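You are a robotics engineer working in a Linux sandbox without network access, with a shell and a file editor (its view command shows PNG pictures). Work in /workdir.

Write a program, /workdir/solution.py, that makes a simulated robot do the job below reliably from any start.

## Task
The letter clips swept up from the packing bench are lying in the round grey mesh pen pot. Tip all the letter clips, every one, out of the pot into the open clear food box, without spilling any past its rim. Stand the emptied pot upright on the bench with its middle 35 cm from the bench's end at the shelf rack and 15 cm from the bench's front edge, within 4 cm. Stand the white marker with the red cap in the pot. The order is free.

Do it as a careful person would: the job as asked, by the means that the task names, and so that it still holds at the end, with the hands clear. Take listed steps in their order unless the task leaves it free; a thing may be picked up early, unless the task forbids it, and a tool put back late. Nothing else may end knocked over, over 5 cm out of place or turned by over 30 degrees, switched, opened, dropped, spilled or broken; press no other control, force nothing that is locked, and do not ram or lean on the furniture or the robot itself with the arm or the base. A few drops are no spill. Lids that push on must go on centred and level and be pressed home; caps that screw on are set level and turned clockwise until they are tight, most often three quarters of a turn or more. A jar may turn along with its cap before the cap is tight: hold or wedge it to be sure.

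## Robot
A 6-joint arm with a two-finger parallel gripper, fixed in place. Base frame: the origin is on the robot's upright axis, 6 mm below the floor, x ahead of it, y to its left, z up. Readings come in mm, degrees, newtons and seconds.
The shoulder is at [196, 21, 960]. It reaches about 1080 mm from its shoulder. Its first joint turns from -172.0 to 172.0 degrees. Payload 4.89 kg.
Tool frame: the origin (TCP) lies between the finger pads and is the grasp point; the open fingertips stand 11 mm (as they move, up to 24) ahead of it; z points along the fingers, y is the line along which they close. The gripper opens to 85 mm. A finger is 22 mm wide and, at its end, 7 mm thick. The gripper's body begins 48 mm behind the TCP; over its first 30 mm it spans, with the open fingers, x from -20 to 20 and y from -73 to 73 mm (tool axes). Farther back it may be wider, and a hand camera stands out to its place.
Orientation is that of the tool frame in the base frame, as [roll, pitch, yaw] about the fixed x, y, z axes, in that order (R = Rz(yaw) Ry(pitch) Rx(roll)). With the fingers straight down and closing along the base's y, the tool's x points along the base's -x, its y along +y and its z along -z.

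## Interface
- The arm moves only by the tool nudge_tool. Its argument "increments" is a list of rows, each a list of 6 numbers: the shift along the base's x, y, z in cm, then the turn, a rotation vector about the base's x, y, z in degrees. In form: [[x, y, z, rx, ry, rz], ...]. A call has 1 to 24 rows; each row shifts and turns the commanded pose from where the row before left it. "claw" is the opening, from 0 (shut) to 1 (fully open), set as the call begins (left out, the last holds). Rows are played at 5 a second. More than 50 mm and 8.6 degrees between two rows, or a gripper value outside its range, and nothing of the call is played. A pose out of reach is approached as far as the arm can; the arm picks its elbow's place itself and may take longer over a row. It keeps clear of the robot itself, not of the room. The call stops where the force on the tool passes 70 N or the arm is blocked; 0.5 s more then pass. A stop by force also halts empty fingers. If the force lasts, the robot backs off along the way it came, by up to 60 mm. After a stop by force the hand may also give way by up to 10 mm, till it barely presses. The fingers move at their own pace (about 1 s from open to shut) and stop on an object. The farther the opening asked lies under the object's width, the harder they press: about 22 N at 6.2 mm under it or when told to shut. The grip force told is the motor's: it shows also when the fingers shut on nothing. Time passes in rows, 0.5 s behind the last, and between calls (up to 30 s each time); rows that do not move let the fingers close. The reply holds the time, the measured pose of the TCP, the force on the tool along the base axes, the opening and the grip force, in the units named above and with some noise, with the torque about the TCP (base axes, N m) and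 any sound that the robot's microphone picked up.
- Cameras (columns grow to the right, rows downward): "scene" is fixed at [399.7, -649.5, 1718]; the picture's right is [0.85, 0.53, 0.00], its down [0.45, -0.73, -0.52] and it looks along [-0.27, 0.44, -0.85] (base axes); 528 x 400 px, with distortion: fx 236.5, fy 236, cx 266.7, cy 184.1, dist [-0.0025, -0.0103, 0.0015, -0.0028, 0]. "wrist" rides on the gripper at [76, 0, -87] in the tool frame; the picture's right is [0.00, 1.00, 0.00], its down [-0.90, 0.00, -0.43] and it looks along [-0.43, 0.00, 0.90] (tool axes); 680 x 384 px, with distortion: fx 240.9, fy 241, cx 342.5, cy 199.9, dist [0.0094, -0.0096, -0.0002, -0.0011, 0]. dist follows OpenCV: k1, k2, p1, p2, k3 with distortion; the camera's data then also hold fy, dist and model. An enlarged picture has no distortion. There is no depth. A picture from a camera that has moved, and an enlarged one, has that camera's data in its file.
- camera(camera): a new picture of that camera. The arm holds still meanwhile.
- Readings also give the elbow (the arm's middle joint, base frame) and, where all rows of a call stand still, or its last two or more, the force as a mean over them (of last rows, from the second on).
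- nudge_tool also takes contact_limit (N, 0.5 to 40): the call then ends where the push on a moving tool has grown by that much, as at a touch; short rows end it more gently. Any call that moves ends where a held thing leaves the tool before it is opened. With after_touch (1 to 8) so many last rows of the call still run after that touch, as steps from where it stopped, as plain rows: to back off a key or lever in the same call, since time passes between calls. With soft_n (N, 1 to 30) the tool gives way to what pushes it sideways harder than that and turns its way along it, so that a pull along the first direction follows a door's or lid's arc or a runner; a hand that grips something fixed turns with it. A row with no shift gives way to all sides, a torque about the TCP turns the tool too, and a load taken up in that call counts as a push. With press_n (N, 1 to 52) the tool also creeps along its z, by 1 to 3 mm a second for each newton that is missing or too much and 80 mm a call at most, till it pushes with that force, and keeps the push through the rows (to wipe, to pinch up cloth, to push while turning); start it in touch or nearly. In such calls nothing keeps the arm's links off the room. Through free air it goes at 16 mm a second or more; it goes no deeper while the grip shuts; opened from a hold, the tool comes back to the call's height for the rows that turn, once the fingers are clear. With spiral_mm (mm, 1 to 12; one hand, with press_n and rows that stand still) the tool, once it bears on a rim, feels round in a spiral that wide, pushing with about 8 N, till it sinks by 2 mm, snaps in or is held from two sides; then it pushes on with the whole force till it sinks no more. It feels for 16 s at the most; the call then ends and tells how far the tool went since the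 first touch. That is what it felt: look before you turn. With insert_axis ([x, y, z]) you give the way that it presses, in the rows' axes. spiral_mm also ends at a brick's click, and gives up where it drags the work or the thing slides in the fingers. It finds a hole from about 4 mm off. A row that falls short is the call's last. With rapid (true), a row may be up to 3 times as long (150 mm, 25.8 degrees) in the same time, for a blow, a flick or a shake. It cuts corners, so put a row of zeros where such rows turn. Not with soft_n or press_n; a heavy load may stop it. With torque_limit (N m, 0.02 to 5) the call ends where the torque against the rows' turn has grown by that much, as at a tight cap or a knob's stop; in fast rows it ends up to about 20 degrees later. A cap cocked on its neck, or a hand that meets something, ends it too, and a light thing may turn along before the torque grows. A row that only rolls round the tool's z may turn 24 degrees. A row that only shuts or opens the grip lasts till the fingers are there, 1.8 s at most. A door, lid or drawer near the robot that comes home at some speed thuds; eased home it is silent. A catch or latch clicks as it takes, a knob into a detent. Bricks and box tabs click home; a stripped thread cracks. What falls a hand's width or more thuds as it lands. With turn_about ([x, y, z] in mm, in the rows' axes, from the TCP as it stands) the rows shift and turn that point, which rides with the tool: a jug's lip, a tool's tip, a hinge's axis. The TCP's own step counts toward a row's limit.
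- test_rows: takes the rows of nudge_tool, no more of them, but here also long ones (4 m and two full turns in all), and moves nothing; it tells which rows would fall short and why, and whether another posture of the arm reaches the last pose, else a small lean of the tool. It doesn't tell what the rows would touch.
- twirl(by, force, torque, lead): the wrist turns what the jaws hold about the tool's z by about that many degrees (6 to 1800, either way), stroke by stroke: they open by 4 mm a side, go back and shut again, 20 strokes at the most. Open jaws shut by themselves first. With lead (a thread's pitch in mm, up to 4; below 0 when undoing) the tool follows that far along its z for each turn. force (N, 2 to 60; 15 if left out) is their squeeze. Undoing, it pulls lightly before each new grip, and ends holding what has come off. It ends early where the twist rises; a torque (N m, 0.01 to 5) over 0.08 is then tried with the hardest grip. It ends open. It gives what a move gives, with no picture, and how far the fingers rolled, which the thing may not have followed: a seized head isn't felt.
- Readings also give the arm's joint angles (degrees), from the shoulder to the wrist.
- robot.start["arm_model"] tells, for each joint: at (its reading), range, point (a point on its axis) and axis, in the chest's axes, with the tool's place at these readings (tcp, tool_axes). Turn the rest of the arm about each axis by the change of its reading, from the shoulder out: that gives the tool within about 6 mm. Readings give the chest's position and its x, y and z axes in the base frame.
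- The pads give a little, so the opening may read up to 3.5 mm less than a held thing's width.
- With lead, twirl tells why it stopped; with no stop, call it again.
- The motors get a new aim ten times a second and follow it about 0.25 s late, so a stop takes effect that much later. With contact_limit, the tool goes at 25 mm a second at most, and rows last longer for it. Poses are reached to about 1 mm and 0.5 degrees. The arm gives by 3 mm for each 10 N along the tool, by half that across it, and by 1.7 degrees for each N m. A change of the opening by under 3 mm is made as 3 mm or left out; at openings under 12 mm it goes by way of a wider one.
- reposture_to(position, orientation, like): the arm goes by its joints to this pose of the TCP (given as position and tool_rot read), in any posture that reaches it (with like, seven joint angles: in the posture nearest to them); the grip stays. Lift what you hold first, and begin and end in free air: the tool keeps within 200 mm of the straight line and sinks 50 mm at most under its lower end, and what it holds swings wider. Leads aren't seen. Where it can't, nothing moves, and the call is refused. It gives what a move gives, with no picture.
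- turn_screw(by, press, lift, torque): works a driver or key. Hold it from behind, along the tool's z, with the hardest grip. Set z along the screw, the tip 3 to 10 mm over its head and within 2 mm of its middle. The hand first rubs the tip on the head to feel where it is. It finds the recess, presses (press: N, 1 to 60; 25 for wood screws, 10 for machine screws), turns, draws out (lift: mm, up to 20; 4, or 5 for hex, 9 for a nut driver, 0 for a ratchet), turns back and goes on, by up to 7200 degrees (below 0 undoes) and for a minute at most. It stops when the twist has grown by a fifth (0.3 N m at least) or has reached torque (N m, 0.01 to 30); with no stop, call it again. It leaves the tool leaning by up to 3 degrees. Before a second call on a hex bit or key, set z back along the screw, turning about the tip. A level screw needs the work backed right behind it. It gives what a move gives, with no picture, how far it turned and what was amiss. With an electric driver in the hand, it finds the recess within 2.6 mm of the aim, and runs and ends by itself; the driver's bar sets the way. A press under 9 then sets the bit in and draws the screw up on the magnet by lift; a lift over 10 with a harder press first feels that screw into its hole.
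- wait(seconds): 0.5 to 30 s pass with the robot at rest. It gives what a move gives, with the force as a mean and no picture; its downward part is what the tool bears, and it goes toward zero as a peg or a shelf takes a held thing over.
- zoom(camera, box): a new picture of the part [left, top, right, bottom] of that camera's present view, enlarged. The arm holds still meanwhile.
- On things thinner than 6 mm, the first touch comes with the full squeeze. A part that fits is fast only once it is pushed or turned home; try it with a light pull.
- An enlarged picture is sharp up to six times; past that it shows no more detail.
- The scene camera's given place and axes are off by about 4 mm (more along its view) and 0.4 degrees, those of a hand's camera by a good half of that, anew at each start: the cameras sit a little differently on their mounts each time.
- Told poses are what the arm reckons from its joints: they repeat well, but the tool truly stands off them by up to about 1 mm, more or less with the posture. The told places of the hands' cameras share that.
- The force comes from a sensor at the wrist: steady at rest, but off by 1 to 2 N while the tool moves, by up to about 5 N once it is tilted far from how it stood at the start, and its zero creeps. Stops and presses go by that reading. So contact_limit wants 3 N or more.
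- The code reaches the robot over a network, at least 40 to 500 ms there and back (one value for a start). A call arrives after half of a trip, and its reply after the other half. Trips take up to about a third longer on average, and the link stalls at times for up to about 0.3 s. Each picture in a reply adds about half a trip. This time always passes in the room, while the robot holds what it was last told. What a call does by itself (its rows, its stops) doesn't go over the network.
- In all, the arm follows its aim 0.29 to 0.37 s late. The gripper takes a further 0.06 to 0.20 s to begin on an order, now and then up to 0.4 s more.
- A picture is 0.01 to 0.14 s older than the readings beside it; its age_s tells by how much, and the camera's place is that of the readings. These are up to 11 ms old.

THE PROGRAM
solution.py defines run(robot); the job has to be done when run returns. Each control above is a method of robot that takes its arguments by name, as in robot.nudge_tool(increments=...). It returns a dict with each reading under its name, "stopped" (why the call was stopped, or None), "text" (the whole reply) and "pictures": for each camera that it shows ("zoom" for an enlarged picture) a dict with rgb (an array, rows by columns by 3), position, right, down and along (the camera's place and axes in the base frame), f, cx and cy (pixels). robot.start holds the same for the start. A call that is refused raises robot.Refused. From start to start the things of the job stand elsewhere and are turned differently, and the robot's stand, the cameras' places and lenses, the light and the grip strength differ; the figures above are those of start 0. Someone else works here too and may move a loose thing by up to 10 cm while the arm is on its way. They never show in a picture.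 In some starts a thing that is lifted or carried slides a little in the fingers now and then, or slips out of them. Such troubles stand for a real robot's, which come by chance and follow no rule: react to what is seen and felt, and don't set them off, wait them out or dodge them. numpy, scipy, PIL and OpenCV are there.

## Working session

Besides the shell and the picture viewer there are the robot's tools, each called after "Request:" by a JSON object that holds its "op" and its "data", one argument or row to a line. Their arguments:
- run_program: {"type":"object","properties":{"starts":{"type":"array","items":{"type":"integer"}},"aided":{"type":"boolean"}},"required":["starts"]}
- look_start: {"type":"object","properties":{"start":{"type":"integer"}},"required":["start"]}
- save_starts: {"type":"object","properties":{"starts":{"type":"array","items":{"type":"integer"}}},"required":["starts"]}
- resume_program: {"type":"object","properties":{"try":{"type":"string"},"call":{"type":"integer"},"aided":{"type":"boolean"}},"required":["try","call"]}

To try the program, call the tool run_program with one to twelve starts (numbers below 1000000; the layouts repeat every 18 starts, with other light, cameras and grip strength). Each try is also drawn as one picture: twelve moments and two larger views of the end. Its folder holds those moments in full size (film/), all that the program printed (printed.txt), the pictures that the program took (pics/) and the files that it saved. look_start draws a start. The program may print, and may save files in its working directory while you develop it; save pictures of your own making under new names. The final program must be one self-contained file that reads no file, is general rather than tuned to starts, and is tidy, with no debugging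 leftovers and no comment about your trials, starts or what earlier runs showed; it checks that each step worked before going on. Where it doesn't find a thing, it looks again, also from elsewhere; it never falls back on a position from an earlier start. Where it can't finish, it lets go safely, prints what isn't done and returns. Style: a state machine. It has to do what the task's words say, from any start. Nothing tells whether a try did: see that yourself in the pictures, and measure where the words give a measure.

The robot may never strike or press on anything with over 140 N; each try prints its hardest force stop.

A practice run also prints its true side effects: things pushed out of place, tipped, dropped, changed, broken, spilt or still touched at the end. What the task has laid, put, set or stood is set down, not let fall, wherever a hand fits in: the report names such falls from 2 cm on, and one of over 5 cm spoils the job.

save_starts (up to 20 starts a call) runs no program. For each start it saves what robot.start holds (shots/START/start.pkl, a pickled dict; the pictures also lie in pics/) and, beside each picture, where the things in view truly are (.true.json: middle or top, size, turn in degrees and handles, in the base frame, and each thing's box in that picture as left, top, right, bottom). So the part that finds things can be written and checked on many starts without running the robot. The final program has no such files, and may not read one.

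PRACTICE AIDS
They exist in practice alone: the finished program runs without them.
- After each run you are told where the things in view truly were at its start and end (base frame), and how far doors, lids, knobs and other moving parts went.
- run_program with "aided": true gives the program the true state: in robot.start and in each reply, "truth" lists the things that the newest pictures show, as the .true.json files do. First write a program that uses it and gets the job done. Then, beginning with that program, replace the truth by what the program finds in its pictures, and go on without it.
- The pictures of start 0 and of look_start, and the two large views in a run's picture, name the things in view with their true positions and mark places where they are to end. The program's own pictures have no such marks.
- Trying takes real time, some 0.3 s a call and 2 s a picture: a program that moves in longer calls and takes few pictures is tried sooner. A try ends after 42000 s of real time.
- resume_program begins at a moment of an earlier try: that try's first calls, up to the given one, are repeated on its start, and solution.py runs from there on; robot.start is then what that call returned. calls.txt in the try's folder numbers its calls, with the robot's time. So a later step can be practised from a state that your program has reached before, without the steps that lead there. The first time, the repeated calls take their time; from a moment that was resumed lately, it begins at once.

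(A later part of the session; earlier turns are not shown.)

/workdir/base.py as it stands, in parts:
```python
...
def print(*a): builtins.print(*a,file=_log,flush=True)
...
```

Request:
{"op": "run_program", "data": {
  "starts": [87,88,89,90,91,92,93,94,95,96,97,98]
}}

```text
start 87: the program ran to its end; ended at 159 s after 70 calls; force stops 0; side effects: none; picture: runs/044_start87/film.png
truly, at the start (base frame, mm): pen pot middle [656.0, -497.0, 965.0], turned 83.0 degrees; food box middle [566.0, -111.0, 947.0], turned -152.0 degrees; letter clip middle [654.0, -497.0, 926.0], turned 83.0 degrees; letter clip middle [654.0, -497.0, 939.0], turned 83.0 degrees; letter clip middle [654.0, -497.0, 952.0], turned 83.0 degrees; packing bench top [872.0, -366.0, 916.0], turned -90.0 degrees; marker pen middle [844.0, -85.0, 925.0], turned 0.0 degrees
truly, at the end (base frame, mm): pen pot middle [614.0, 95.0, 965.0], turned 50.0 degrees; food box middle [564.0, -110.0, 947.0], turned -152.0 degrees; letter clip middle [577.0, -93.0, 935.0], turned -48.0 degrees; letter clip middle [544.0, -110.0, 937.0], turned -48.0 degrees; letter clip middle [524.0, -132.0, 926.0], turned -63.0 degrees; packing bench top [872.0, -366.0, 916.0], turned -90.0 degrees; marker pen middle [614.0, 98.0, 980.0], turned 67.0 degrees; marker cap middle [614.0, 99.0, 1032.0], turned 67.0 degrees; clip tail middle [578.0, -92.0, 929.0], turned to -0.0 degrees (shut 0.0, open 22.0); clip tail middle [543.0, -110.0, 943.0], turned to -0.0 degrees (shut 0.0, open 22.0); clip tail middle [520.0, -134.0, 931.0], turned to -0.0 degrees (shut 0.0, open 22.0); cleaning cloth middle [856.0, 234.0, 929.0], its own corners [[778.0, 302.0, 919.0], [774.0, 288.0, 925.0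], [767.0, 289.0, 931.0], [786.0, 302.0, 937.0]], 28% lying open; top drawer middle [711.0, 75.0, 786.0], slid to 0.0 (shut 0.0, open 475.0)
truly, parts that move: clip tail turns from 0 (shut) to 22 (open) degrees: -0 at the start, -0 to -0 on the way, -0 at the end; top drawer slides from 0 (shut) to 475 (open) mm: 0 at the start, 0 to 0 on the way, 0 at the end; second drawer slides from 0 (shut) to 475 (open) mm: 0 at the start, 0 to 0 on the way, 0 at the end; kitchen scale tare button slides from 0 (shut) to 2 (open) mm: -0 at the start, -0 to -0 on the way, -0 at the end; clip tail turns from 0 (shut) to 22 (open) degrees: -0 at the start, -0 to -0 on the way, -0 at the end; clip tail turns from 0 (shut) to 22 (open) degrees: -0 at the start, -0 to -0 on the way, -0 at the end; clip tail turns from 0 (shut) to 22 (open) degrees: -0 at the start, -0 to -0 on the way, -0 at the end; clip tail turns from 0 (shut) to 22 (open) degrees: -0 at the start, -0 to -0 on the way, -0 at the end
The job is done.

start 88: the program ran to its end; ended at 169 s after 70 calls; force stops 0; side effects: none; picture: runs/044_start88/film.png
truly, at the start (base frame, mm): pen pot middle [612.0, -334.0, 965.0], turned 4.0 degrees; food box middle [692.0, -25.0, 946.0], turned 64.0 degrees; letter clip middle [612.0, -332.0, 925.0], turned 4.0 degrees; letter clip middle [612.0, -332.0, 938.0], turned 4.0 degrees; letter clip middle [612.0, -332.0, 951.0], turned 4.0 degrees; packing bench top [841.0, -339.0, 916.0], turned -95.0 degrees; marker pen middle [834.0, -57.0, 925.0], turned -5.0 degrees
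truly, at the end (base frame, mm): pen pot middle [618.0, 130.0, 965.0], turned -25.0 degrees; food box middle [691.0, -27.0, 946.0], turned 63.0 degrees; letter clip middle [695.0, -21.0, 940.0], turned 78.0 degrees; letter clip middle [695.0, -34.0, 927.0], turned 96.0 degrees; letter clip middle [680.0, -64.0, 933.0], turned 92.0 degrees; packing bench top [841.0, -339.0, 916.0], turned -95.0 degrees; marker pen middle [615.0, 131.0, 979.0], turned 74.0 degrees; marker cap middle [615.0, 132.0, 1031.0], turned 74.0 degrees; clip tail middle [691.0, -20.0, 934.0], turned to -0.0 degrees (shut 0.0, open 22.0); clip tail middle [691.0, -35.0, 921.0], turned to -0.0 degrees (shut 0.0, open 22.0); clip tail middle [675.0, -61.0, 929.0], turned to -0.0 degrees (shut 0.0, open 22.0); cleaning cloth middle [869.0, 260.0, 928.0], its own corners [[796.0, 333.0, 919.0], [792.0, 320.0, 924.0], [785.0, 322.0, 930.0], [805.0, 333.0, 936.0]], 28% lying open; top drawer middle [714.0, 112.0, 786.0], slid to 0.0 (shut 0.0, open 475.0)
truly, parts that move: clip tail turns from 0 (shut) to 22 (open) degrees: -0 at the start, -0 to -0 on the way, -0 at the end; kitchen scale tare button slides from 0 (shut) to 2 (open) mm: -0 at the start, -0 to -0 on the way, -0 at the end; top drawer slides from 0 (shut) to 475 (open) mm: 0 at the start, 0 to 0 on the way, 0 at the end; second drawer slides from 0 (shut) to 475 (open) mm: 0 at the start, 0 to 0 on the way, 0 at the end; clip tail turns from 0 (shut) to 22 (open) degrees: -0 at the start, -0 to -0 on the way, -0 at the end; clip tail turns from 0 (shut) to 22 (open) degrees: -0 at the start, -0 to -0 on the way, -0 at the end; spray bottle trigger turns from 0 (shut) to 20 (open) degrees: -0 at the start, -0 to -0 on the way, -0 at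 the end; clip tail turns from 0 (shut) to 22 (open) degrees: -0 at the start, -0 to -0 on the way, -0 at the end
The job is done.

start 89: the program ran to its end; ended at 153 s after 70 calls; force stops 0; side effects: none; picture: runs/044_start89/film.png
truly, at the start (base frame, mm): pen pot middle [565.0, -412.0, 954.0], turned 0.0 degrees; food box middle [526.0, -163.0, 935.0], turned 179.0 degrees; letter clip middle [565.0, -410.0, 915.0], turned 0.0 degrees; letter clip middle [565.0, -410.0, 928.0], turned 0.0 degrees; letter clip middle [565.0, -410.0, 940.0], turned 0.0 degrees; packing bench top [846.0, -447.0, 905.0], turned -96.0 degrees; marker pen middle [847.0, -165.0, 914.0], turned -6.0 degrees
truly, at the end (base frame, mm): pen pot middle [636.0, 27.0, 954.0], turned 38.0 degrees; food box middle [525.0, -162.0, 935.0], turned 178.0 degrees; letter clip middle [535.0, -167.0, 922.0], turned 35.0 degrees; letter clip middle [497.0, -167.0, 916.0], turned -145.0 degrees; letter clip middle [467.0, -170.0, 926.0], turned -139.0 degrees; packing bench top [846.0, -447.0, 905.0], turned -96.0 degrees; marker pen middle [638.0, 27.0, 969.0], turned 62.0 degrees; marker cap middle [639.0, 28.0, 1020.0], turned 62.0 degrees; clip tail middle [530.0, -165.0, 917.0], turned to -0.0 degrees (shut 0.0, open 22.0); clip tail middle [470.0, -164.0, 927.0], turned to -0.0 degrees (shut 0.0, open 22.0); clip tail middle [499.0, -171.0, 911.0], turned to -0.0 degrees (shut 0.0, open 22.0); cleaning cloth middle [892.0, 151.0, 917.0], its own corners [[821.0, 227.0, 908.0], [816.0, 213.0, 914.0], [809.0, 216.0, 919.0], [830.0, 227.0, 926.0]], 28% lying open; top drawer middle [732.0, 8.0, 775.0], slid to 0.0 (shut 0.0, open 475.0)
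truly, parts that move: clip tail turns from 0 (shut) to 22 (open) degrees: -0 at the start, -0 to -0 on the way, -0 at the end; top drawer slides from 0 (shut) to 475 (open) mm: 0 at the start, 0 to 0 on the way, 0 at the end; second drawer slides from 0 (shut) to 475 (open) mm: 0 at the start, 0 to 0 on the way, 0 at the end; kitchen scale tare button slides from 0 (shut) to 2 (open) mm: -0 at the start, -0 to -0 on the way, -0 at the end; clip tail turns from 0 (shut) to 22 (open) degrees: -0 at the start, -0 to -0 on the way, -0 at the end; clip tail turns from 0 (shut) to 22 (open) degrees: -0 at the start, -0 to -0 on the way, -0 at the end; clip tail turns from 0 (shut) to 22 (open) degrees: -0 at the start, -0 to -0 on the way, -0 at the end
The job is done.

start 90: the program ran to its end; ended at 164 s after 70 calls; force stops 0; side effects: none; picture: runs/044_start90/film.png
truly, at the start (base frame, mm): pen pot middle [529.0, -483.0, 964.0], turned 94.0 degrees; food box middle [630.0, -1.0, 945.0], turned -27.0 degrees; letter clip middle [527.0, -483.0, 925.0], turned 94.0 degrees; letter clip middle [527.0, -483.0, 938.0], turned 94.0 degrees; letter clip middle [527.0, -483.0, 950.0], turned 94.0 degrees; packing bench top [845.0, -325.0, 915.0], turned -93.0 degrees; marker pen middle [828.0, -43.0, 924.0], turned -3.0 degrees
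truly, at the end (base frame, mm): pen pot middle [610.0, 136.0, 964.0], turned 152.0 degrees; food box middle [630.0, 0.0, 945.0], turned -27.0 degrees; letter clip middle [664.0, -13.0, 926.0], turned -30.0 degrees; letter clip middle [623.0, -13.0, 932.0], turned -127.0 degrees; letter clip middle [593.0, 23.0, 925.0], turned -101.0 degrees; packing bench top [845.0, -325.0, 915.0], turned -93.0 degrees; marker pen middle [609.0, 137.0, 979.0], turned 73.0 degrees; marker cap middle [610.0, 138.0, 1031.0], turned 73.0 degrees; clip tail middle [589.0, 24.0, 930.0], turned to -0.0 degrees (shut 0.0, open 22.0); clip tail middle [620.0, -12.0, 938.0], turned to -0.0 degrees (shut 0.0, open 22.0); clip tail middle [666.0, -9.0, 921.0], turned to -0.0 degrees (shut 0.0, open 22.0); cleaning cloth middle [852.0, 275.0, 927.0], its own corners [[777.0, 346.0, 918.0], [773.0, 332.0, 924.0], [765.0, 334.0, 929.0], [786.0, 346.0, 936.0]], 28% lying open; top drawer middle [702.0, 122.0, 785.0], slid to 0.0 (shut 0.0, open 475.0)
truly, parts that move: clip tail turns from 0 (shut) to 22 (open) degrees: -0 at the start, -0 to -0 on the way, -0 at the end; top drawer slides from 0 (shut) to 475 (open) mm: 0 at the start, 0 to 0 on the way, 0 at the end; second drawer slides from 0 (shut) to 475 (open) mm: 0 at the start, 0 to 0 on the way, 0 at the end; kitchen scale tare button slides from 0 (shut) to 2 (open) mm: -0 at the start, -0 to -0 on the way, -0 at the end; clip tail turns from 0 (shut) to 22 (open) degrees: -0 at the start, -0 to -0 on the way, -0 at the end; clip tail turns from 0 (shut) to 22 (open) degrees: -0 at the start, -0 to -0 on the way, -0 at the end; clip tail turns from 0 (shut) to 22 (open) degrees: -0 at the start, -0 to -0 on the way, -0 at the end
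The job is done.

start 91: the program ran to its end; ended at 158 s after 69 calls; force stops 0; side effects: none; picture: runs/044_start91/film.png
truly, at the start (base frame, mm): pen pot middle [694.0, -364.0, 951.0], turned 90.0 degrees; food box middle [699.0, -177.0, 932.0], turned -64.0 degrees; letter clip middle [692.0, -364.0, 911.0], turned 90.0 degrees; letter clip middle [692.0, -364.0, 937.0], turned 90.0 degrees; packing bench top [906.0, -334.0, 902.0], turned -92.0 degrees; marker pen middle [884.0, -53.0, 911.0], turned -2.0 degrees
truly, at the end (base frame, mm): pen pot middle [658.0, 122.0, 951.0], turned 124.0 degrees; food box middle [700.0, -175.0, 932.0], turned -65.0 degrees; letter clip middle [698.0, -195.0, 913.0], turned -176.0 degrees; letter clip middle [707.0, -152.0, 919.0], turned -149.0 degrees; letter clip middle [675.0, -139.0, 911.0], turned 140.0 degrees; packing bench top [906.0, -334.0, 902.0], turned -92.0 degrees; marker pen middle [656.0, 124.0, 965.0], turned 71.0 degrees; marker cap middle [656.0, 126.0, 1017.0], turned 71.0 degrees; clip tail middle [678.0, -136.0, 917.0], turned to -0.0 degrees (shut 0.0, open 22.0); clip tail middle [707.0, -149.0, 925.0], turned to -0.0 degrees (shut 0.0, open 22.0); cleaning cloth middle [902.0, 266.0, 914.0], its own corners [[825.0, 336.0, 905.0], [821.0, 321.0, 910.0], [814.0, 323.0, 916.0], [834.0, 336.0, 922.0]], 28% lying open; top drawer middle [754.0, 110.0, 772.0], slid to 0.0 (shut 0.0, open 475.0); clip tail middle [698.0, -199.0, 907.0], turned to -0.0 degrees (shut 0.0, open 22.0)
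truly, parts that move: clip tail turns from 0 (shut) to 22 (open) degrees: -0 at the start, -0 to -0 on the way, -0 at the end; top drawer slides from 0 (shut) to 475 (open) mm: 0 at the start, 0 to 0 on the way, 0 at the end; second drawer slides from 0 (shut) to 475 (open) mm: 0 at the start, 0 to 0 on the way, 0 at the end; kitchen scale tare button slides from 0 (shut) to 2 (open) mm: -0 at the start, -0 to -0 on the way, -0 at the end; clip tail turns from 0 (shut) to 22 (open) degrees: -0 at the start, -0 to -0 on the way, -0 at the end; clip tail turns from 0 (shut) to 22 (open) degrees: -0 at the start, -0 to -0 on the way, -0 at the end; clip tail turns from 0 (shut) to 22 (open) degrees: -0 at the start, -0 to -0 on the way, -0 at the end
The job is done.

start 92: the program ran to its end; ended at 208 s after 103 calls; force stops 0; side effects: none; picture: runs/044_start92/film.png
truly, at the start (base frame, mm): pen pot middle [666.0, -471.0, 951.0], turned 95.0 degrees; food box middle [654.0, -95.0, 932.0], turned -14.0 degrees; letter clip middle [664.0, -472.0, 912.0], turned 95.0 degrees; letter clip middle [664.0, -472.0, 925.0], turned 95.0 degrees; letter clip middle [664.0, -472.0, 938.0], turned 95.0 degrees; packing bench top [874.0, -355.0, 902.0], turned -91.0 degrees; marker pen middle [849.0, -74.0, 911.0], turned -1.0 degrees
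truly, at the end (base frame, mm): pen pot middle [624.0, 95.0, 951.0], turned 143.0 degrees; food box middle [652.0, -95.0, 932.0], turned -14.0 degrees; letter clip middle [692.0, -99.0, 912.0], turned 81.0 degrees; letter clip middle [608.0, -91.0, 914.0], turned 10.0 degrees; letter clip middle [646.0, -93.0, 913.0], turned -101.0 degrees; packing bench top [874.0, -355.0, 902.0], turned -91.0 degrees; marker pen middle [626.0, 95.0, 966.0], turned 66.0 degrees; marker cap middle [627.0, 96.0, 1018.0], turned 66.0 degrees; clip tail middle [608.0, -87.0, 909.0], turned to -0.0 degrees (shut 0.0, open 22.0); clip tail middle [650.0, -94.0, 908.0], turned to -0.0 degrees (shut 0.0, open 22.0); clip tail middle [696.0, -99.0, 917.0], turned to -0.0 degrees (shut 0.0, open 22.0); cleaning cloth middle [865.0, 245.0, 915.0], its own corners [[788.0, 314.0, 905.0], [784.0, 299.0, 911.0], [777.0, 301.0, 917.0], [797.0, 314.0, 923.0]], 28% lying open; top drawer middle [719.0, 88.0, 772.0], slid to 0.0 (shut 0.0, open 475.0)
truly, parts that move: clip tail turns from 0 (shut) to 22 (open) degrees: -0 at the start, -0 to -0 on the way, -0 at the end; top drawer slides from 0 (shut) to 475 (open) mm: 0 at the start, 0 to 0 on the way, 0 at the end; second drawer slides from 0 (shut) to 475 (open) mm: 0 at the start, 0 to 0 on the way, 0 at the end; kitchen scale tare button slides from 0 (shut) to 2 (open) mm: -0 at the start, -0 to -0 on the way, -0 at the end; clip tail turns from 0 (shut) to 22 (open) degrees: -0 at the start, -0 to -0 on the way, -0 at the end; clip tail turns from 0 (shut) to 22 (open) degrees: -0 at the start, -0 to -0 on the way, -0 at the end; clip tail turns from 0 (shut) to 22 (open) degrees: -0 at the start, -0 to -0 on the way, -0 at the end; clip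 tail turns from 0 (shut) to 22 (open) degrees: -0 at the start, -0 to -0 on the way, -0 at the end
Setback in take_pot: the pot slipped out of the fingers
Setback in stand_marker: the marker slipped out of the fingers
The job is done.

start 93: the program ran to its end; ended at 190 s after 71 calls; force stops 0; side effects: none; picture: runs/044_start93/film.png
truly, at the start (base frame, mm): pen pot middle [454.0, -351.0, 950.0], turned -179.0 degrees; food box middle [703.0, -64.0, 932.0], turned -88.0 degrees; letter clip middle [454.0, -352.0, 937.0], turned -179.0 degrees; packing bench top [818.0, -373.0, 902.0], turned -97.0 degrees; marker pen middle [822.0, -91.0, 910.0], turned -7.0 degrees
truly, at the end (base frame, mm): pen pot middle [614.0, 103.0, 950.0], turned 159.0 degrees; food box middle [702.0, -65.0, 932.0], turned -88.0 degrees; letter clip middle [708.0, -41.0, 917.0], turned -136.0 degrees; letter clip middle [692.0, -77.0, 920.0], turned 30.0 degrees; letter clip middle [693.0, -110.0, 922.0], turned -103.0 degrees; packing bench top [818.0, -373.0, 902.0], turned -97.0 degrees; marker pen middle [613.0, 102.0, 965.0], turned 70.0 degrees; marker cap middle [614.0, 103.0, 1017.0], turned 70.0 degrees; clip tail middle [709.0, -45.0, 912.0], turned to -0.0 degrees (shut 0.0, open 22.0); clip tail middle [697.0, -79.0, 924.0], turned to -0.0 degrees (shut 0.0, open 22.0); clip tail middle [690.0, -105.0, 925.0], turned to -0.0 degrees (shut 0.0, open 22.0); cleaning cloth middle [870.0, 225.0, 914.0], its own corners [[800.0, 301.0, 904.0], [795.0, 288.0, 910.0], [788.0, 290.0, 916.0], [809.0, 301.0, 922.0]], 28% lying open; top drawer middle [709.0, 84.0, 771.0], slid to 0.0 (shut 0.0, open 475.0)
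truly, parts that move: clip tail turns from 0 (shut) to 22 (open) degrees: -0 at the start, -0 to -0 on the way, -0 at the end; kitchen scale tare button slides from 0 (shut) to 2 (open) mm: -0 at the start, -0 to -0 on the way, -0 at the end; top drawer slides from 0 (shut) to 475 (open) mm: 0 at the start, 0 to 0 on the way, 0 at the end; second drawer slides from 0 (shut) to 475 (open) mm: 0 at the start, 0 to 0 on the way, 0 at the end; clip tail turns from 0 (shut) to 22 (open) degrees: -0 at the start, -0 to -0 on the way, -0 at the end; clip tail turns from 0 (shut) to 22 (open) degrees: -0 at the start, -0 to -0 on the way, -0 at the end; clip tail turns from 0 (shut) to 22 (open) degrees: -0 at the start, -0 to -0 on the way, -0 at the end
The job is done.

start 94: the program ran to its end; ended at 157 s after 70 calls; force stops 0; side effects: none; picture: runs/044_start94/film.png
truly, at the start (base frame, mm): pen pot middle [586.0, -431.0, 951.0], turned -43.0 degrees; food box middle [669.0, -205.0, 933.0], turned -5.0 degrees; letter clip middle [587.0, -430.0, 912.0], turned -43.0 degrees; letter clip middle [587.0, -430.0, 925.0], turned -43.0 degrees; letter clip middle [587.0, -430.0, 938.0], turned -43.0 degrees; packing bench top [869.0, -413.0, 903.0], turned -95.0 degrees; marker pen middle [862.0, -131.0, 911.0], turned -5.0 degrees
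truly, at the end (base frame, mm): pen pot middle [648.0, 54.0, 951.0], turned -5.0 degrees; food box middle [669.0, -206.0, 933.0], turned -5.0 degrees; letter clip middle [706.0, -208.0, 914.0], turned 138.0 degrees; letter clip middle [638.0, -220.0, 924.0], turned 79.0 degrees; letter clip middle [629.0, -195.0, 912.0], turned 40.0 degrees; packing bench top [869.0, -413.0, 903.0], turned -95.0 degrees; marker pen middle [651.0, 53.0, 966.0], turned 63.0 degrees; marker cap middle [651.0, 53.0, 1018.0], turned 63.0 degrees; clip tail middle [631.0, -198.0, 918.0], turned to -0.0 degrees (shut 0.0, open 22.0); clip tail middle [644.0, -222.0, 927.0], turned to -0.0 degrees (shut 0.0, open 22.0); clip tail middle [703.0, -211.0, 908.0], turned to -0.0 degrees (shut 0.0, open 22.0); cleaning cloth middle [897.0, 187.0, 915.0], its own corners [[824.0, 260.0, 905.0], [820.0, 246.0, 911.0], [812.0, 248.0, 917.0], [833.0, 260.0, 923.0]], 28% lying open; top drawer middle [742.0, 39.0, 772.0], slid to 0.0 (shut 0.0, open 475.0)
truly, parts that move: clip tail turns from 0 (shut) to 22 (open) degrees: -0 at the start, -0 to -0 on the way, -0 at the end; top drawer slides from 0 (shut) to 475 (open) mm: 0 at the start, 0 to 0 on the way, 0 at the end; second drawer slides from 0 (shut) to 475 (open) mm: 0 at the start, 0 to 0 on the way, 0 at the end; kitchen scale tare button slides from 0 (shut) to 2 (open) mm: -0 at the start, -0 to -0 on the way, -0 at the end; clip tail turns from 0 (shut) to 22 (open) degrees: -0 at the start, -0 to -0 on the way, -0 at the end; clip tail turns from 0 (shut) to 22 (open) degrees: -0 at the start, -0 to -0 on the way, -0 at the end; clip tail turns from 0 (shut) to 22 (open) degrees: -0 at the start, -0 to -0 on the way, -0 at the end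; clip tail turns from 0 (shut) to 22 (open) degrees: -0 at the start, -0 to -0 on the way, -0 at the end
The job is done.

start 95: the program ran to its end; ended at 150 s after 70 calls; force stops 0; side effects: none; picture: runs/044_start95/film.png
truly, at the start (base frame, mm): pen pot middle [550.0, -119.0, 953.0], turned 108.0 degrees; food box middle [731.0, -28.0, 935.0], turned 3.0 degrees; letter clip middle [548.0, -120.0, 914.0], turned 108.0 degrees; letter clip middle [548.0, -120.0, 927.0], turned 108.0 degrees; letter clip middle [548.0, -120.0, 940.0], turned 108.0 degrees; packing bench top [898.0, -314.0, 904.0], turned -91.0 degrees; marker pen middle [874.0, -33.0, 913.0], turned -1.0 degrees
truly, at the end (base frame, mm): pen pot middle [647.0, 142.0, 953.0], turned 133.0 degrees; food box middle [730.0, -26.0, 935.0], turned 3.0 degrees; letter clip middle [758.0, -15.0, 927.0], turned -112.0 degrees; letter clip middle [751.0, -26.0, 915.0], turned -101.0 degrees; letter clip middle [698.0, -36.0, 914.0], turned 174.0 degrees; packing bench top [898.0, -314.0, 904.0], turned -91.0 degrees; marker pen middle [645.0, 144.0, 968.0], turned 70.0 degrees; marker cap middle [646.0, 145.0, 1020.0], turned 70.0 degrees; clip tail middle [754.0, -14.0, 932.0], turned to -0.0 degrees (shut 0.0, open 22.0); clip tail middle [699.0, -32.0, 919.0], turned to -0.0 degrees (shut 0.0, open 22.0); clip tail middle [755.0, -27.0, 910.0], turned to -0.0 degrees (shut 0.0, open 22.0); cleaning cloth middle [890.0, 286.0, 917.0], its own corners [[812.0, 355.0, 907.0], [809.0, 341.0, 913.0], [801.0, 342.0, 919.0], [821.0, 355.0, 925.0]], 28% lying open; top drawer middle [743.0, 129.0, 774.0], slid to 0.0 (shut 0.0, open 475.0)
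truly, parts that move: clip tail turns from 0 (shut) to 22 (open) degrees: -0 at the start, -0 to -0 on the way, -0 at the end; top drawer slides from 0 (shut) to 475 (open) mm: 0 at the start, 0 to 0 on the way, 0 at the end; second drawer slides from 0 (shut) to 475 (open) mm: 0 at the start, 0 to 0 on the way, 0 at the end; clip tail turns from 0 (shut) to 22 (open) degrees: -0 at the start, -0 to -0 on the way, -0 at the end; clip tail turns from 0 (shut) to 22 (open) degrees: -0 at the start, -0 to -0 on the way, -0 at the end; clip tail turns from 0 (shut) to 22 (open) degrees: -0 at the start, -0 to -0 on the way, -0 at the end; kitchen scale tare button slides from 0 (shut) to 2 (open) mm: -0 at the start, -0 to -0 on the way, -0 at the end; clip tail turns from 0 (shut) to 22 (open) degrees: -0 at the start, -0 to -0 on the way, -0 at the end
The job is done.

start 96: the program ran to its end; ended at 158 s after 71 calls; force stops 0; side effects: none; picture: runs/044_start96/film.png
truly, at the start (base frame, mm): pen pot middle [554.0, -349.0, 950.0], turned 143.0 degrees; food box middle [696.0, -160.0, 931.0], turned 99.0 degrees; letter clip middle [553.0, -351.0, 911.0], turned 143.0 degrees; letter clip middle [553.0, -351.0, 923.0], turned 143.0 degrees; letter clip middle [553.0, -351.0, 936.0], turned 143.0 degrees; packing bench top [923.0, -386.0, 901.0], turned -93.0 degrees; marker pen middle [907.0, -104.0, 910.0], turned -3.0 degrees
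truly, at the end (base frame, mm): pen pot middle [687.0, 78.0, 950.0], turned 107.0 degrees; food box middle [697.0, -160.0, 931.0], turned 99.0 degrees; letter clip middle [679.0, -154.0, 919.0], turned 10.0 degrees; letter clip middle [711.0, -147.0, 917.0], turned 15.0 degrees; letter clip middle [716.0, -189.0, 912.0], turned 18.0 degrees; packing bench top [923.0, -386.0, 901.0], turned -93.0 degrees; marker pen middle [684.0, 80.0, 964.0], turned 64.0 degrees; marker cap middle [685.0, 82.0, 1016.0], turned 64.0 degrees; clip tail middle [712.0, -149.0, 924.0], turned to -0.0 degrees (shut 0.0, open 22.0); clip tail middle [681.0, -149.0, 915.0], turned to -0.0 degrees (shut 0.0, open 22.0); cleaning cloth middle [934.0, 214.0, 913.0], its own corners [[859.0, 285.0, 904.0], [855.0, 271.0, 910.0], [848.0, 273.0, 915.0], [868.0, 285.0, 921.0]], 28% lying open; top drawer middle [783.0, 62.0, 771.0], slid to 0.0 (shut 0.0, open 475.0)
truly, parts that move: clip tail turns from 0 (shut) to 22 (open) degrees: -0 at the start, -0 to -0 on the way, -0 at the end; top drawer slides from 0 (shut) to 475 (open) mm: 0 at the start, 0 to 0 on the way, 0 at the end; second drawer slides from 0 (shut) to 475 (open) mm: 0 at the start, 0 to 0 on the way, 0 at the end; clip tail turns from 0 (shut) to 22 (open) degrees: -0 at the start, -0 to -0 on the way, -0 at the end; clip tail turns from 0 (shut) to 22 (open) degrees: -0 at the start, -0 to -0 on the way, -0 at the end; kitchen scale tare button slides from 0 (shut) to 2 (open) mm: -0 at the start, -0 to -0 on the way, -0 at the end; clip tail turns from 0 (shut) to 22 (open) degrees: -0 at the start, -0 to -0 on the way, -0 at the end; clip tail turns from 0 (shut) to 22 (open) degrees: -0 at the start, -0 to -0 on the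 way, -0 at the end
The job is done.

start 97: the program ran to its end; ended at 215 s after 94 calls; force stops 0; side effects: none; picture: runs/044_start97/film.png
truly, at the start (base frame, mm): pen pot middle [614.0, -382.0, 949.0], turned 93.0 degrees; food box middle [707.0, -5.0, 930.0], turned 63.0 degrees; letter clip middle [612.0, -382.0, 910.0], turned 93.0 degrees; letter clip middle [612.0, -382.0, 923.0], turned 93.0 degrees; letter clip middle [612.0, -382.0, 936.0], turned 93.0 degrees; packing bench top [868.0, -299.0, 900.0], turned -89.0 degrees; marker pen middle [833.0, -19.0, 909.0], turned 1.0 degrees; clip tail middle [616.0, -382.0, 941.0], turned to -0.0 degrees (shut 0.0, open 22.0)
truly, at the end (base frame, mm): pen pot middle [602.0, 147.0, 949.0], turned 62.0 degrees; food box middle [706.0, -5.0, 930.0], turned 63.0 degrees; letter clip middle [714.0, 32.0, 911.0], turned 168.0 degrees; letter clip middle [683.0, -12.0, 917.0], turned -30.0 degrees; letter clip middle [696.0, -43.0, 910.0], turned -32.0 degrees; packing bench top [868.0, -299.0, 900.0], turned -89.0 degrees; marker pen middle [603.0, 146.0, 964.0], turned 111.0 degrees; marker cap middle [603.0, 147.0, 1016.0], turned 111.0 degrees; clip tail middle [679.0, -14.0, 922.0], turned to -0.0 degrees (shut 0.0, open 22.0); clip tail middle [694.0, -46.0, 915.0], turned to -0.0 degrees (shut 0.0, open 22.0); cleaning cloth middle [837.0, 300.0, 913.0], its own corners [[757.0, 366.0, 903.0], [754.0, 352.0, 909.0], [747.0, 353.0, 915.0], [766.0, 367.0, 921.0]], 28% lying open; top drawer middle [697.0, 138.0, 770.0], slid to 0.0 (shut 0.0, open 475.0)
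truly, parts that move: clip tail turns from 0 (shut) to 22 (open) degrees: -0 at the start, -0 to -0 on the way, -0 at the end; top drawer slides from 0 (shut) to 475 (open) mm: 0 at the start, 0 to 0 on the way, 0 at the end; second drawer slides from 0 (shut) to 475 (open) mm: 0 at the start, 0 to 0 on the way, 0 at the end; kitchen scale tare button slides from 0 (shut) to 2 (open) mm: -0 at the start, -0 to -0 on the way, -0 at the end; clip tail turns from 0 (shut) to 22 (open) degrees: -0 at the start, -0 to -0 on the way, -0 at the end; clip tail turns from 0 (shut) to 22 (open) degrees: -0 at the start, -0 to -0 on the way, -0 at the end; clip tail turns from 0 (shut) to 22 (open) degrees: -0 at the start, -0 to -0 on the way, -0 at the end; clip tail turns from 0 (shut) to 22 (open) degrees: -0 at the start, -0 to -0 on the way, -0 at the end
Setback in take_marker: the marker slipped out of the fingers
Setback in take_marker: the marker slipped out of the fingers
The job is done.

start 98: the program ran to its end; ended at 156 s after 69 calls; force stops 0; side effects: none; picture: runs/044_start98/film.png
truly, at the start (base frame, mm): pen pot middle [624.0, -158.0, 955.0], turned -110.0 degrees; food box middle [605.0, 55.0, 936.0], turned 170.0 degrees; letter clip middle [626.0, -159.0, 915.0], turned -110.0 degrees; letter clip middle [626.0, -159.0, 928.0], turned -110.0 degrees; letter clip middle [626.0, -158.0, 941.0], turned -110.0 degrees; packing bench top [859.0, -271.0, 906.0], turned -91.0 degrees; marker pen middle [833.0, 10.0, 915.0], turned -1.0 degrees
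truly, at the end (base frame, mm): pen pot middle [604.0, 184.0, 955.0], turned -80.0 degrees; food box middle [604.0, 55.0, 936.0], turned 170.0 degrees; letter clip middle [649.0, 51.0, 917.0], turned 67.0 degrees; letter clip middle [588.0, 56.0, 929.0], turned -45.0 degrees; letter clip middle [561.0, 59.0, 915.0], turned 103.0 degrees; packing bench top [859.0, -271.0, 906.0], turned -91.0 degrees; marker pen middle [604.0, 183.0, 969.0], turned 74.0 degrees; marker cap middle [605.0, 184.0, 1021.0], turned 74.0 degrees; clip tail middle [588.0, 58.0, 922.0], turned to -0.0 degrees (shut 0.0, open 22.0); clip tail middle [565.0, 60.0, 921.0], turned to -0.0 degrees (shut 0.0, open 22.0); clip tail middle [645.0, 52.0, 911.0], turned to -0.0 degrees (shut 0.0, open 22.0); cleaning cloth middle [846.0, 329.0, 918.0], its own corners [[769.0, 398.0, 909.0], [765.0, 383.0, 914.0], [758.0, 385.0, 920.0], [777.0, 398.0, 926.0]], 28% lying open; top drawer middle [701.0, 171.0, 776.0], slid to 0.0 (shut 0.0, open 475.0)
truly, parts that move: clip tail turns from 0 (shut) to 22 (open) degrees: -0 at the start, -0 to -0 on the way, -0 at the end; top drawer slides from 0 (shut) to 475 (open) mm: 0 at the start, 0 to 0 on the way, 0 at the end; clip tail turns from 0 (shut) to 22 (open) degrees: -0 at the start, -0 to -0 on the way, -0 at the end; clip tail turns from 0 (shut) to 22 (open) degrees: -0 at the start, -0 to -0 on the way, -0 at the end; second drawer slides from 0 (shut) to 475 (open) mm: 0 at the start, 0 to 0 on the way, 0 at the end; kitchen scale tare button slides from 0 (shut) to 2 (open) mm: -0 at the start, -0 to -0 on the way, -0 at the end; clip tail turns from 0 (shut) to 22 (open) degrees: -0 at the start, -0 to -0 on the way, -0 at the end; clip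 tail turns from 0 (shut) to 22 (open) degrees: -0 at the start, -0 to -0 on the way, -0 at the end
The job is done.
```

```bash
cd /workdir && cat > chk.py <<'EOF'
import numpy as np
h=lambda a:np.array([np.cos(np.radians(a)),np.sin(np.radians(a))])
D={87:((872,-366,916,-90),(614,95,965),(564,-110,-152),[(577,-93,935),(544,-110,937),(524,-132,926)],(614,98,980)),
88:((841,-339,916,-95),(618,130,965),(691,-27,63),[(695,-21,940),(695,-34,927),(680,-64,933)],(615,131,979)),
89:((846,-447,905,-96),(636,27,954),(525,-162,178),[(535,-167,922),(497,-167,916),(467,-170,926)],(638,27,969)),
90:((845,-325,915,-93),(610,136,964),(630,0,-27),[(664,-13,926),(623,-13,932),(593,23,925)],(609,137,979)),
91:((906,-334,902,-92),(658,122,951),(700,-175,-65),[(698,-195,913),(707,-152,919),(675,-139,911)],(656,124,965)),
92:((874,-355,902,-91),(624,95,951),(652,-95,-14),[(692,-99,912),(608,-91,914),(646,-93,913)],(626,95,966)),
93:((818,-373,902,-97),(614,103,950),(702,-65,-88),[(708,-41,917),(692,-77,920),(693,-110,922)],(613,102,965)),
94:((869,-413,903,-95),(648,54,951),(669,-206,-5),[(706,-208,914),(638,-220,924),(629,-195,912)],(651,53,966)),
95:((898,-314,904,-91),(647,142,953),(730,-26,3),[(758,-15,927),(751,-26,915),(698,-36,914)],(645,144,968)),
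96:((923,-386,901,-93),(687,78,950),(697,-160,99),[(679,-154,919),(711,-147,917),(716,-189,912)],(684,80,964)),
97:((868,-299,900,-89),(602,147,949),(706,-5,63),[(714,32,911),(683,-12,917),(696,-43,910)],(603,146,964)),
98:((859,-271,906,-91),(604,184,955),(604,55,170),[(649,51,917),(588,56,929),(561,59,915)],(604,183,969))}
for s,(b,p,x,cl,m) in D.items():
    u=h(b[3]+90); v=h(b[3]+180); goal=np.array(b[:2])-260*u+450*v
    loc=np.abs([[(np.array(c[:2])-x[:2])@h(x[2]+a) for a in (0,90)] for c in cl]).max(0)
    print(s,'pot off %.0f z %d'%(np.linalg.norm(goal-p[:2]),p[2]-b[2]),'| clips max along/across',loc.round(),'top',max(c[2] for c in cl)-b[2],'| marker off %.0f z %d'%(np.linalg.norm(np.subtract(m[:2],p[:2])),m[2]-b[2]))
EOF
python3 chk.py; md5sum solution.py runs/044_start98/solution.py
```

```text
87 pot off 11 z 49 | clips max along/across [46.  9.] top 21 | marker off 3 z 64
88 pot off 4 z 49 | clips max along/across [38.  7.] top 24 | marker off 3 z 63
89 pot off 2 z 49 | clips max along/across [58. 10.] top 21 | marker off 2 z 64
90 pot off 2 z 49 | clips max along/across [43. 15.] top 17 | marker off 1 z 64
91 pot off 5 z 49 | clips max along/across [43. 16.] top 17 | marker off 3 z 63
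92 pot off 5 z 49 | clips max along/across [44.  7.] top 12 | marker off 2 z 64
93 pot off 2 z 48 | clips max along/across [45. 11.] top 20 | marker off 1 z 63
94 pot off 4 z 48 | clips max along/across [41. 17.] top 21 | marker off 3 z 63
95 pot off 2 z 49 | clips max along/across [32. 10.] top 23 | marker off 3 z 64
96 pot off 1 z 49 | clips max along/across [32. 17.] top 18 | marker off 4 z 63
97 pot off 2 z 49 | clips max along/across [38. 17.] top 17 | marker off 1 z 64
98 pot off 3 z 49 | clips max along/across [45.  4.] top 23 | marker off 1 z 63
d430d3b2a47c2f61178f18e3e05ed5df  solution.py
d430d3b2a47c2f61178f18e3e05ed5df  runs/044_start98/solution.py
```

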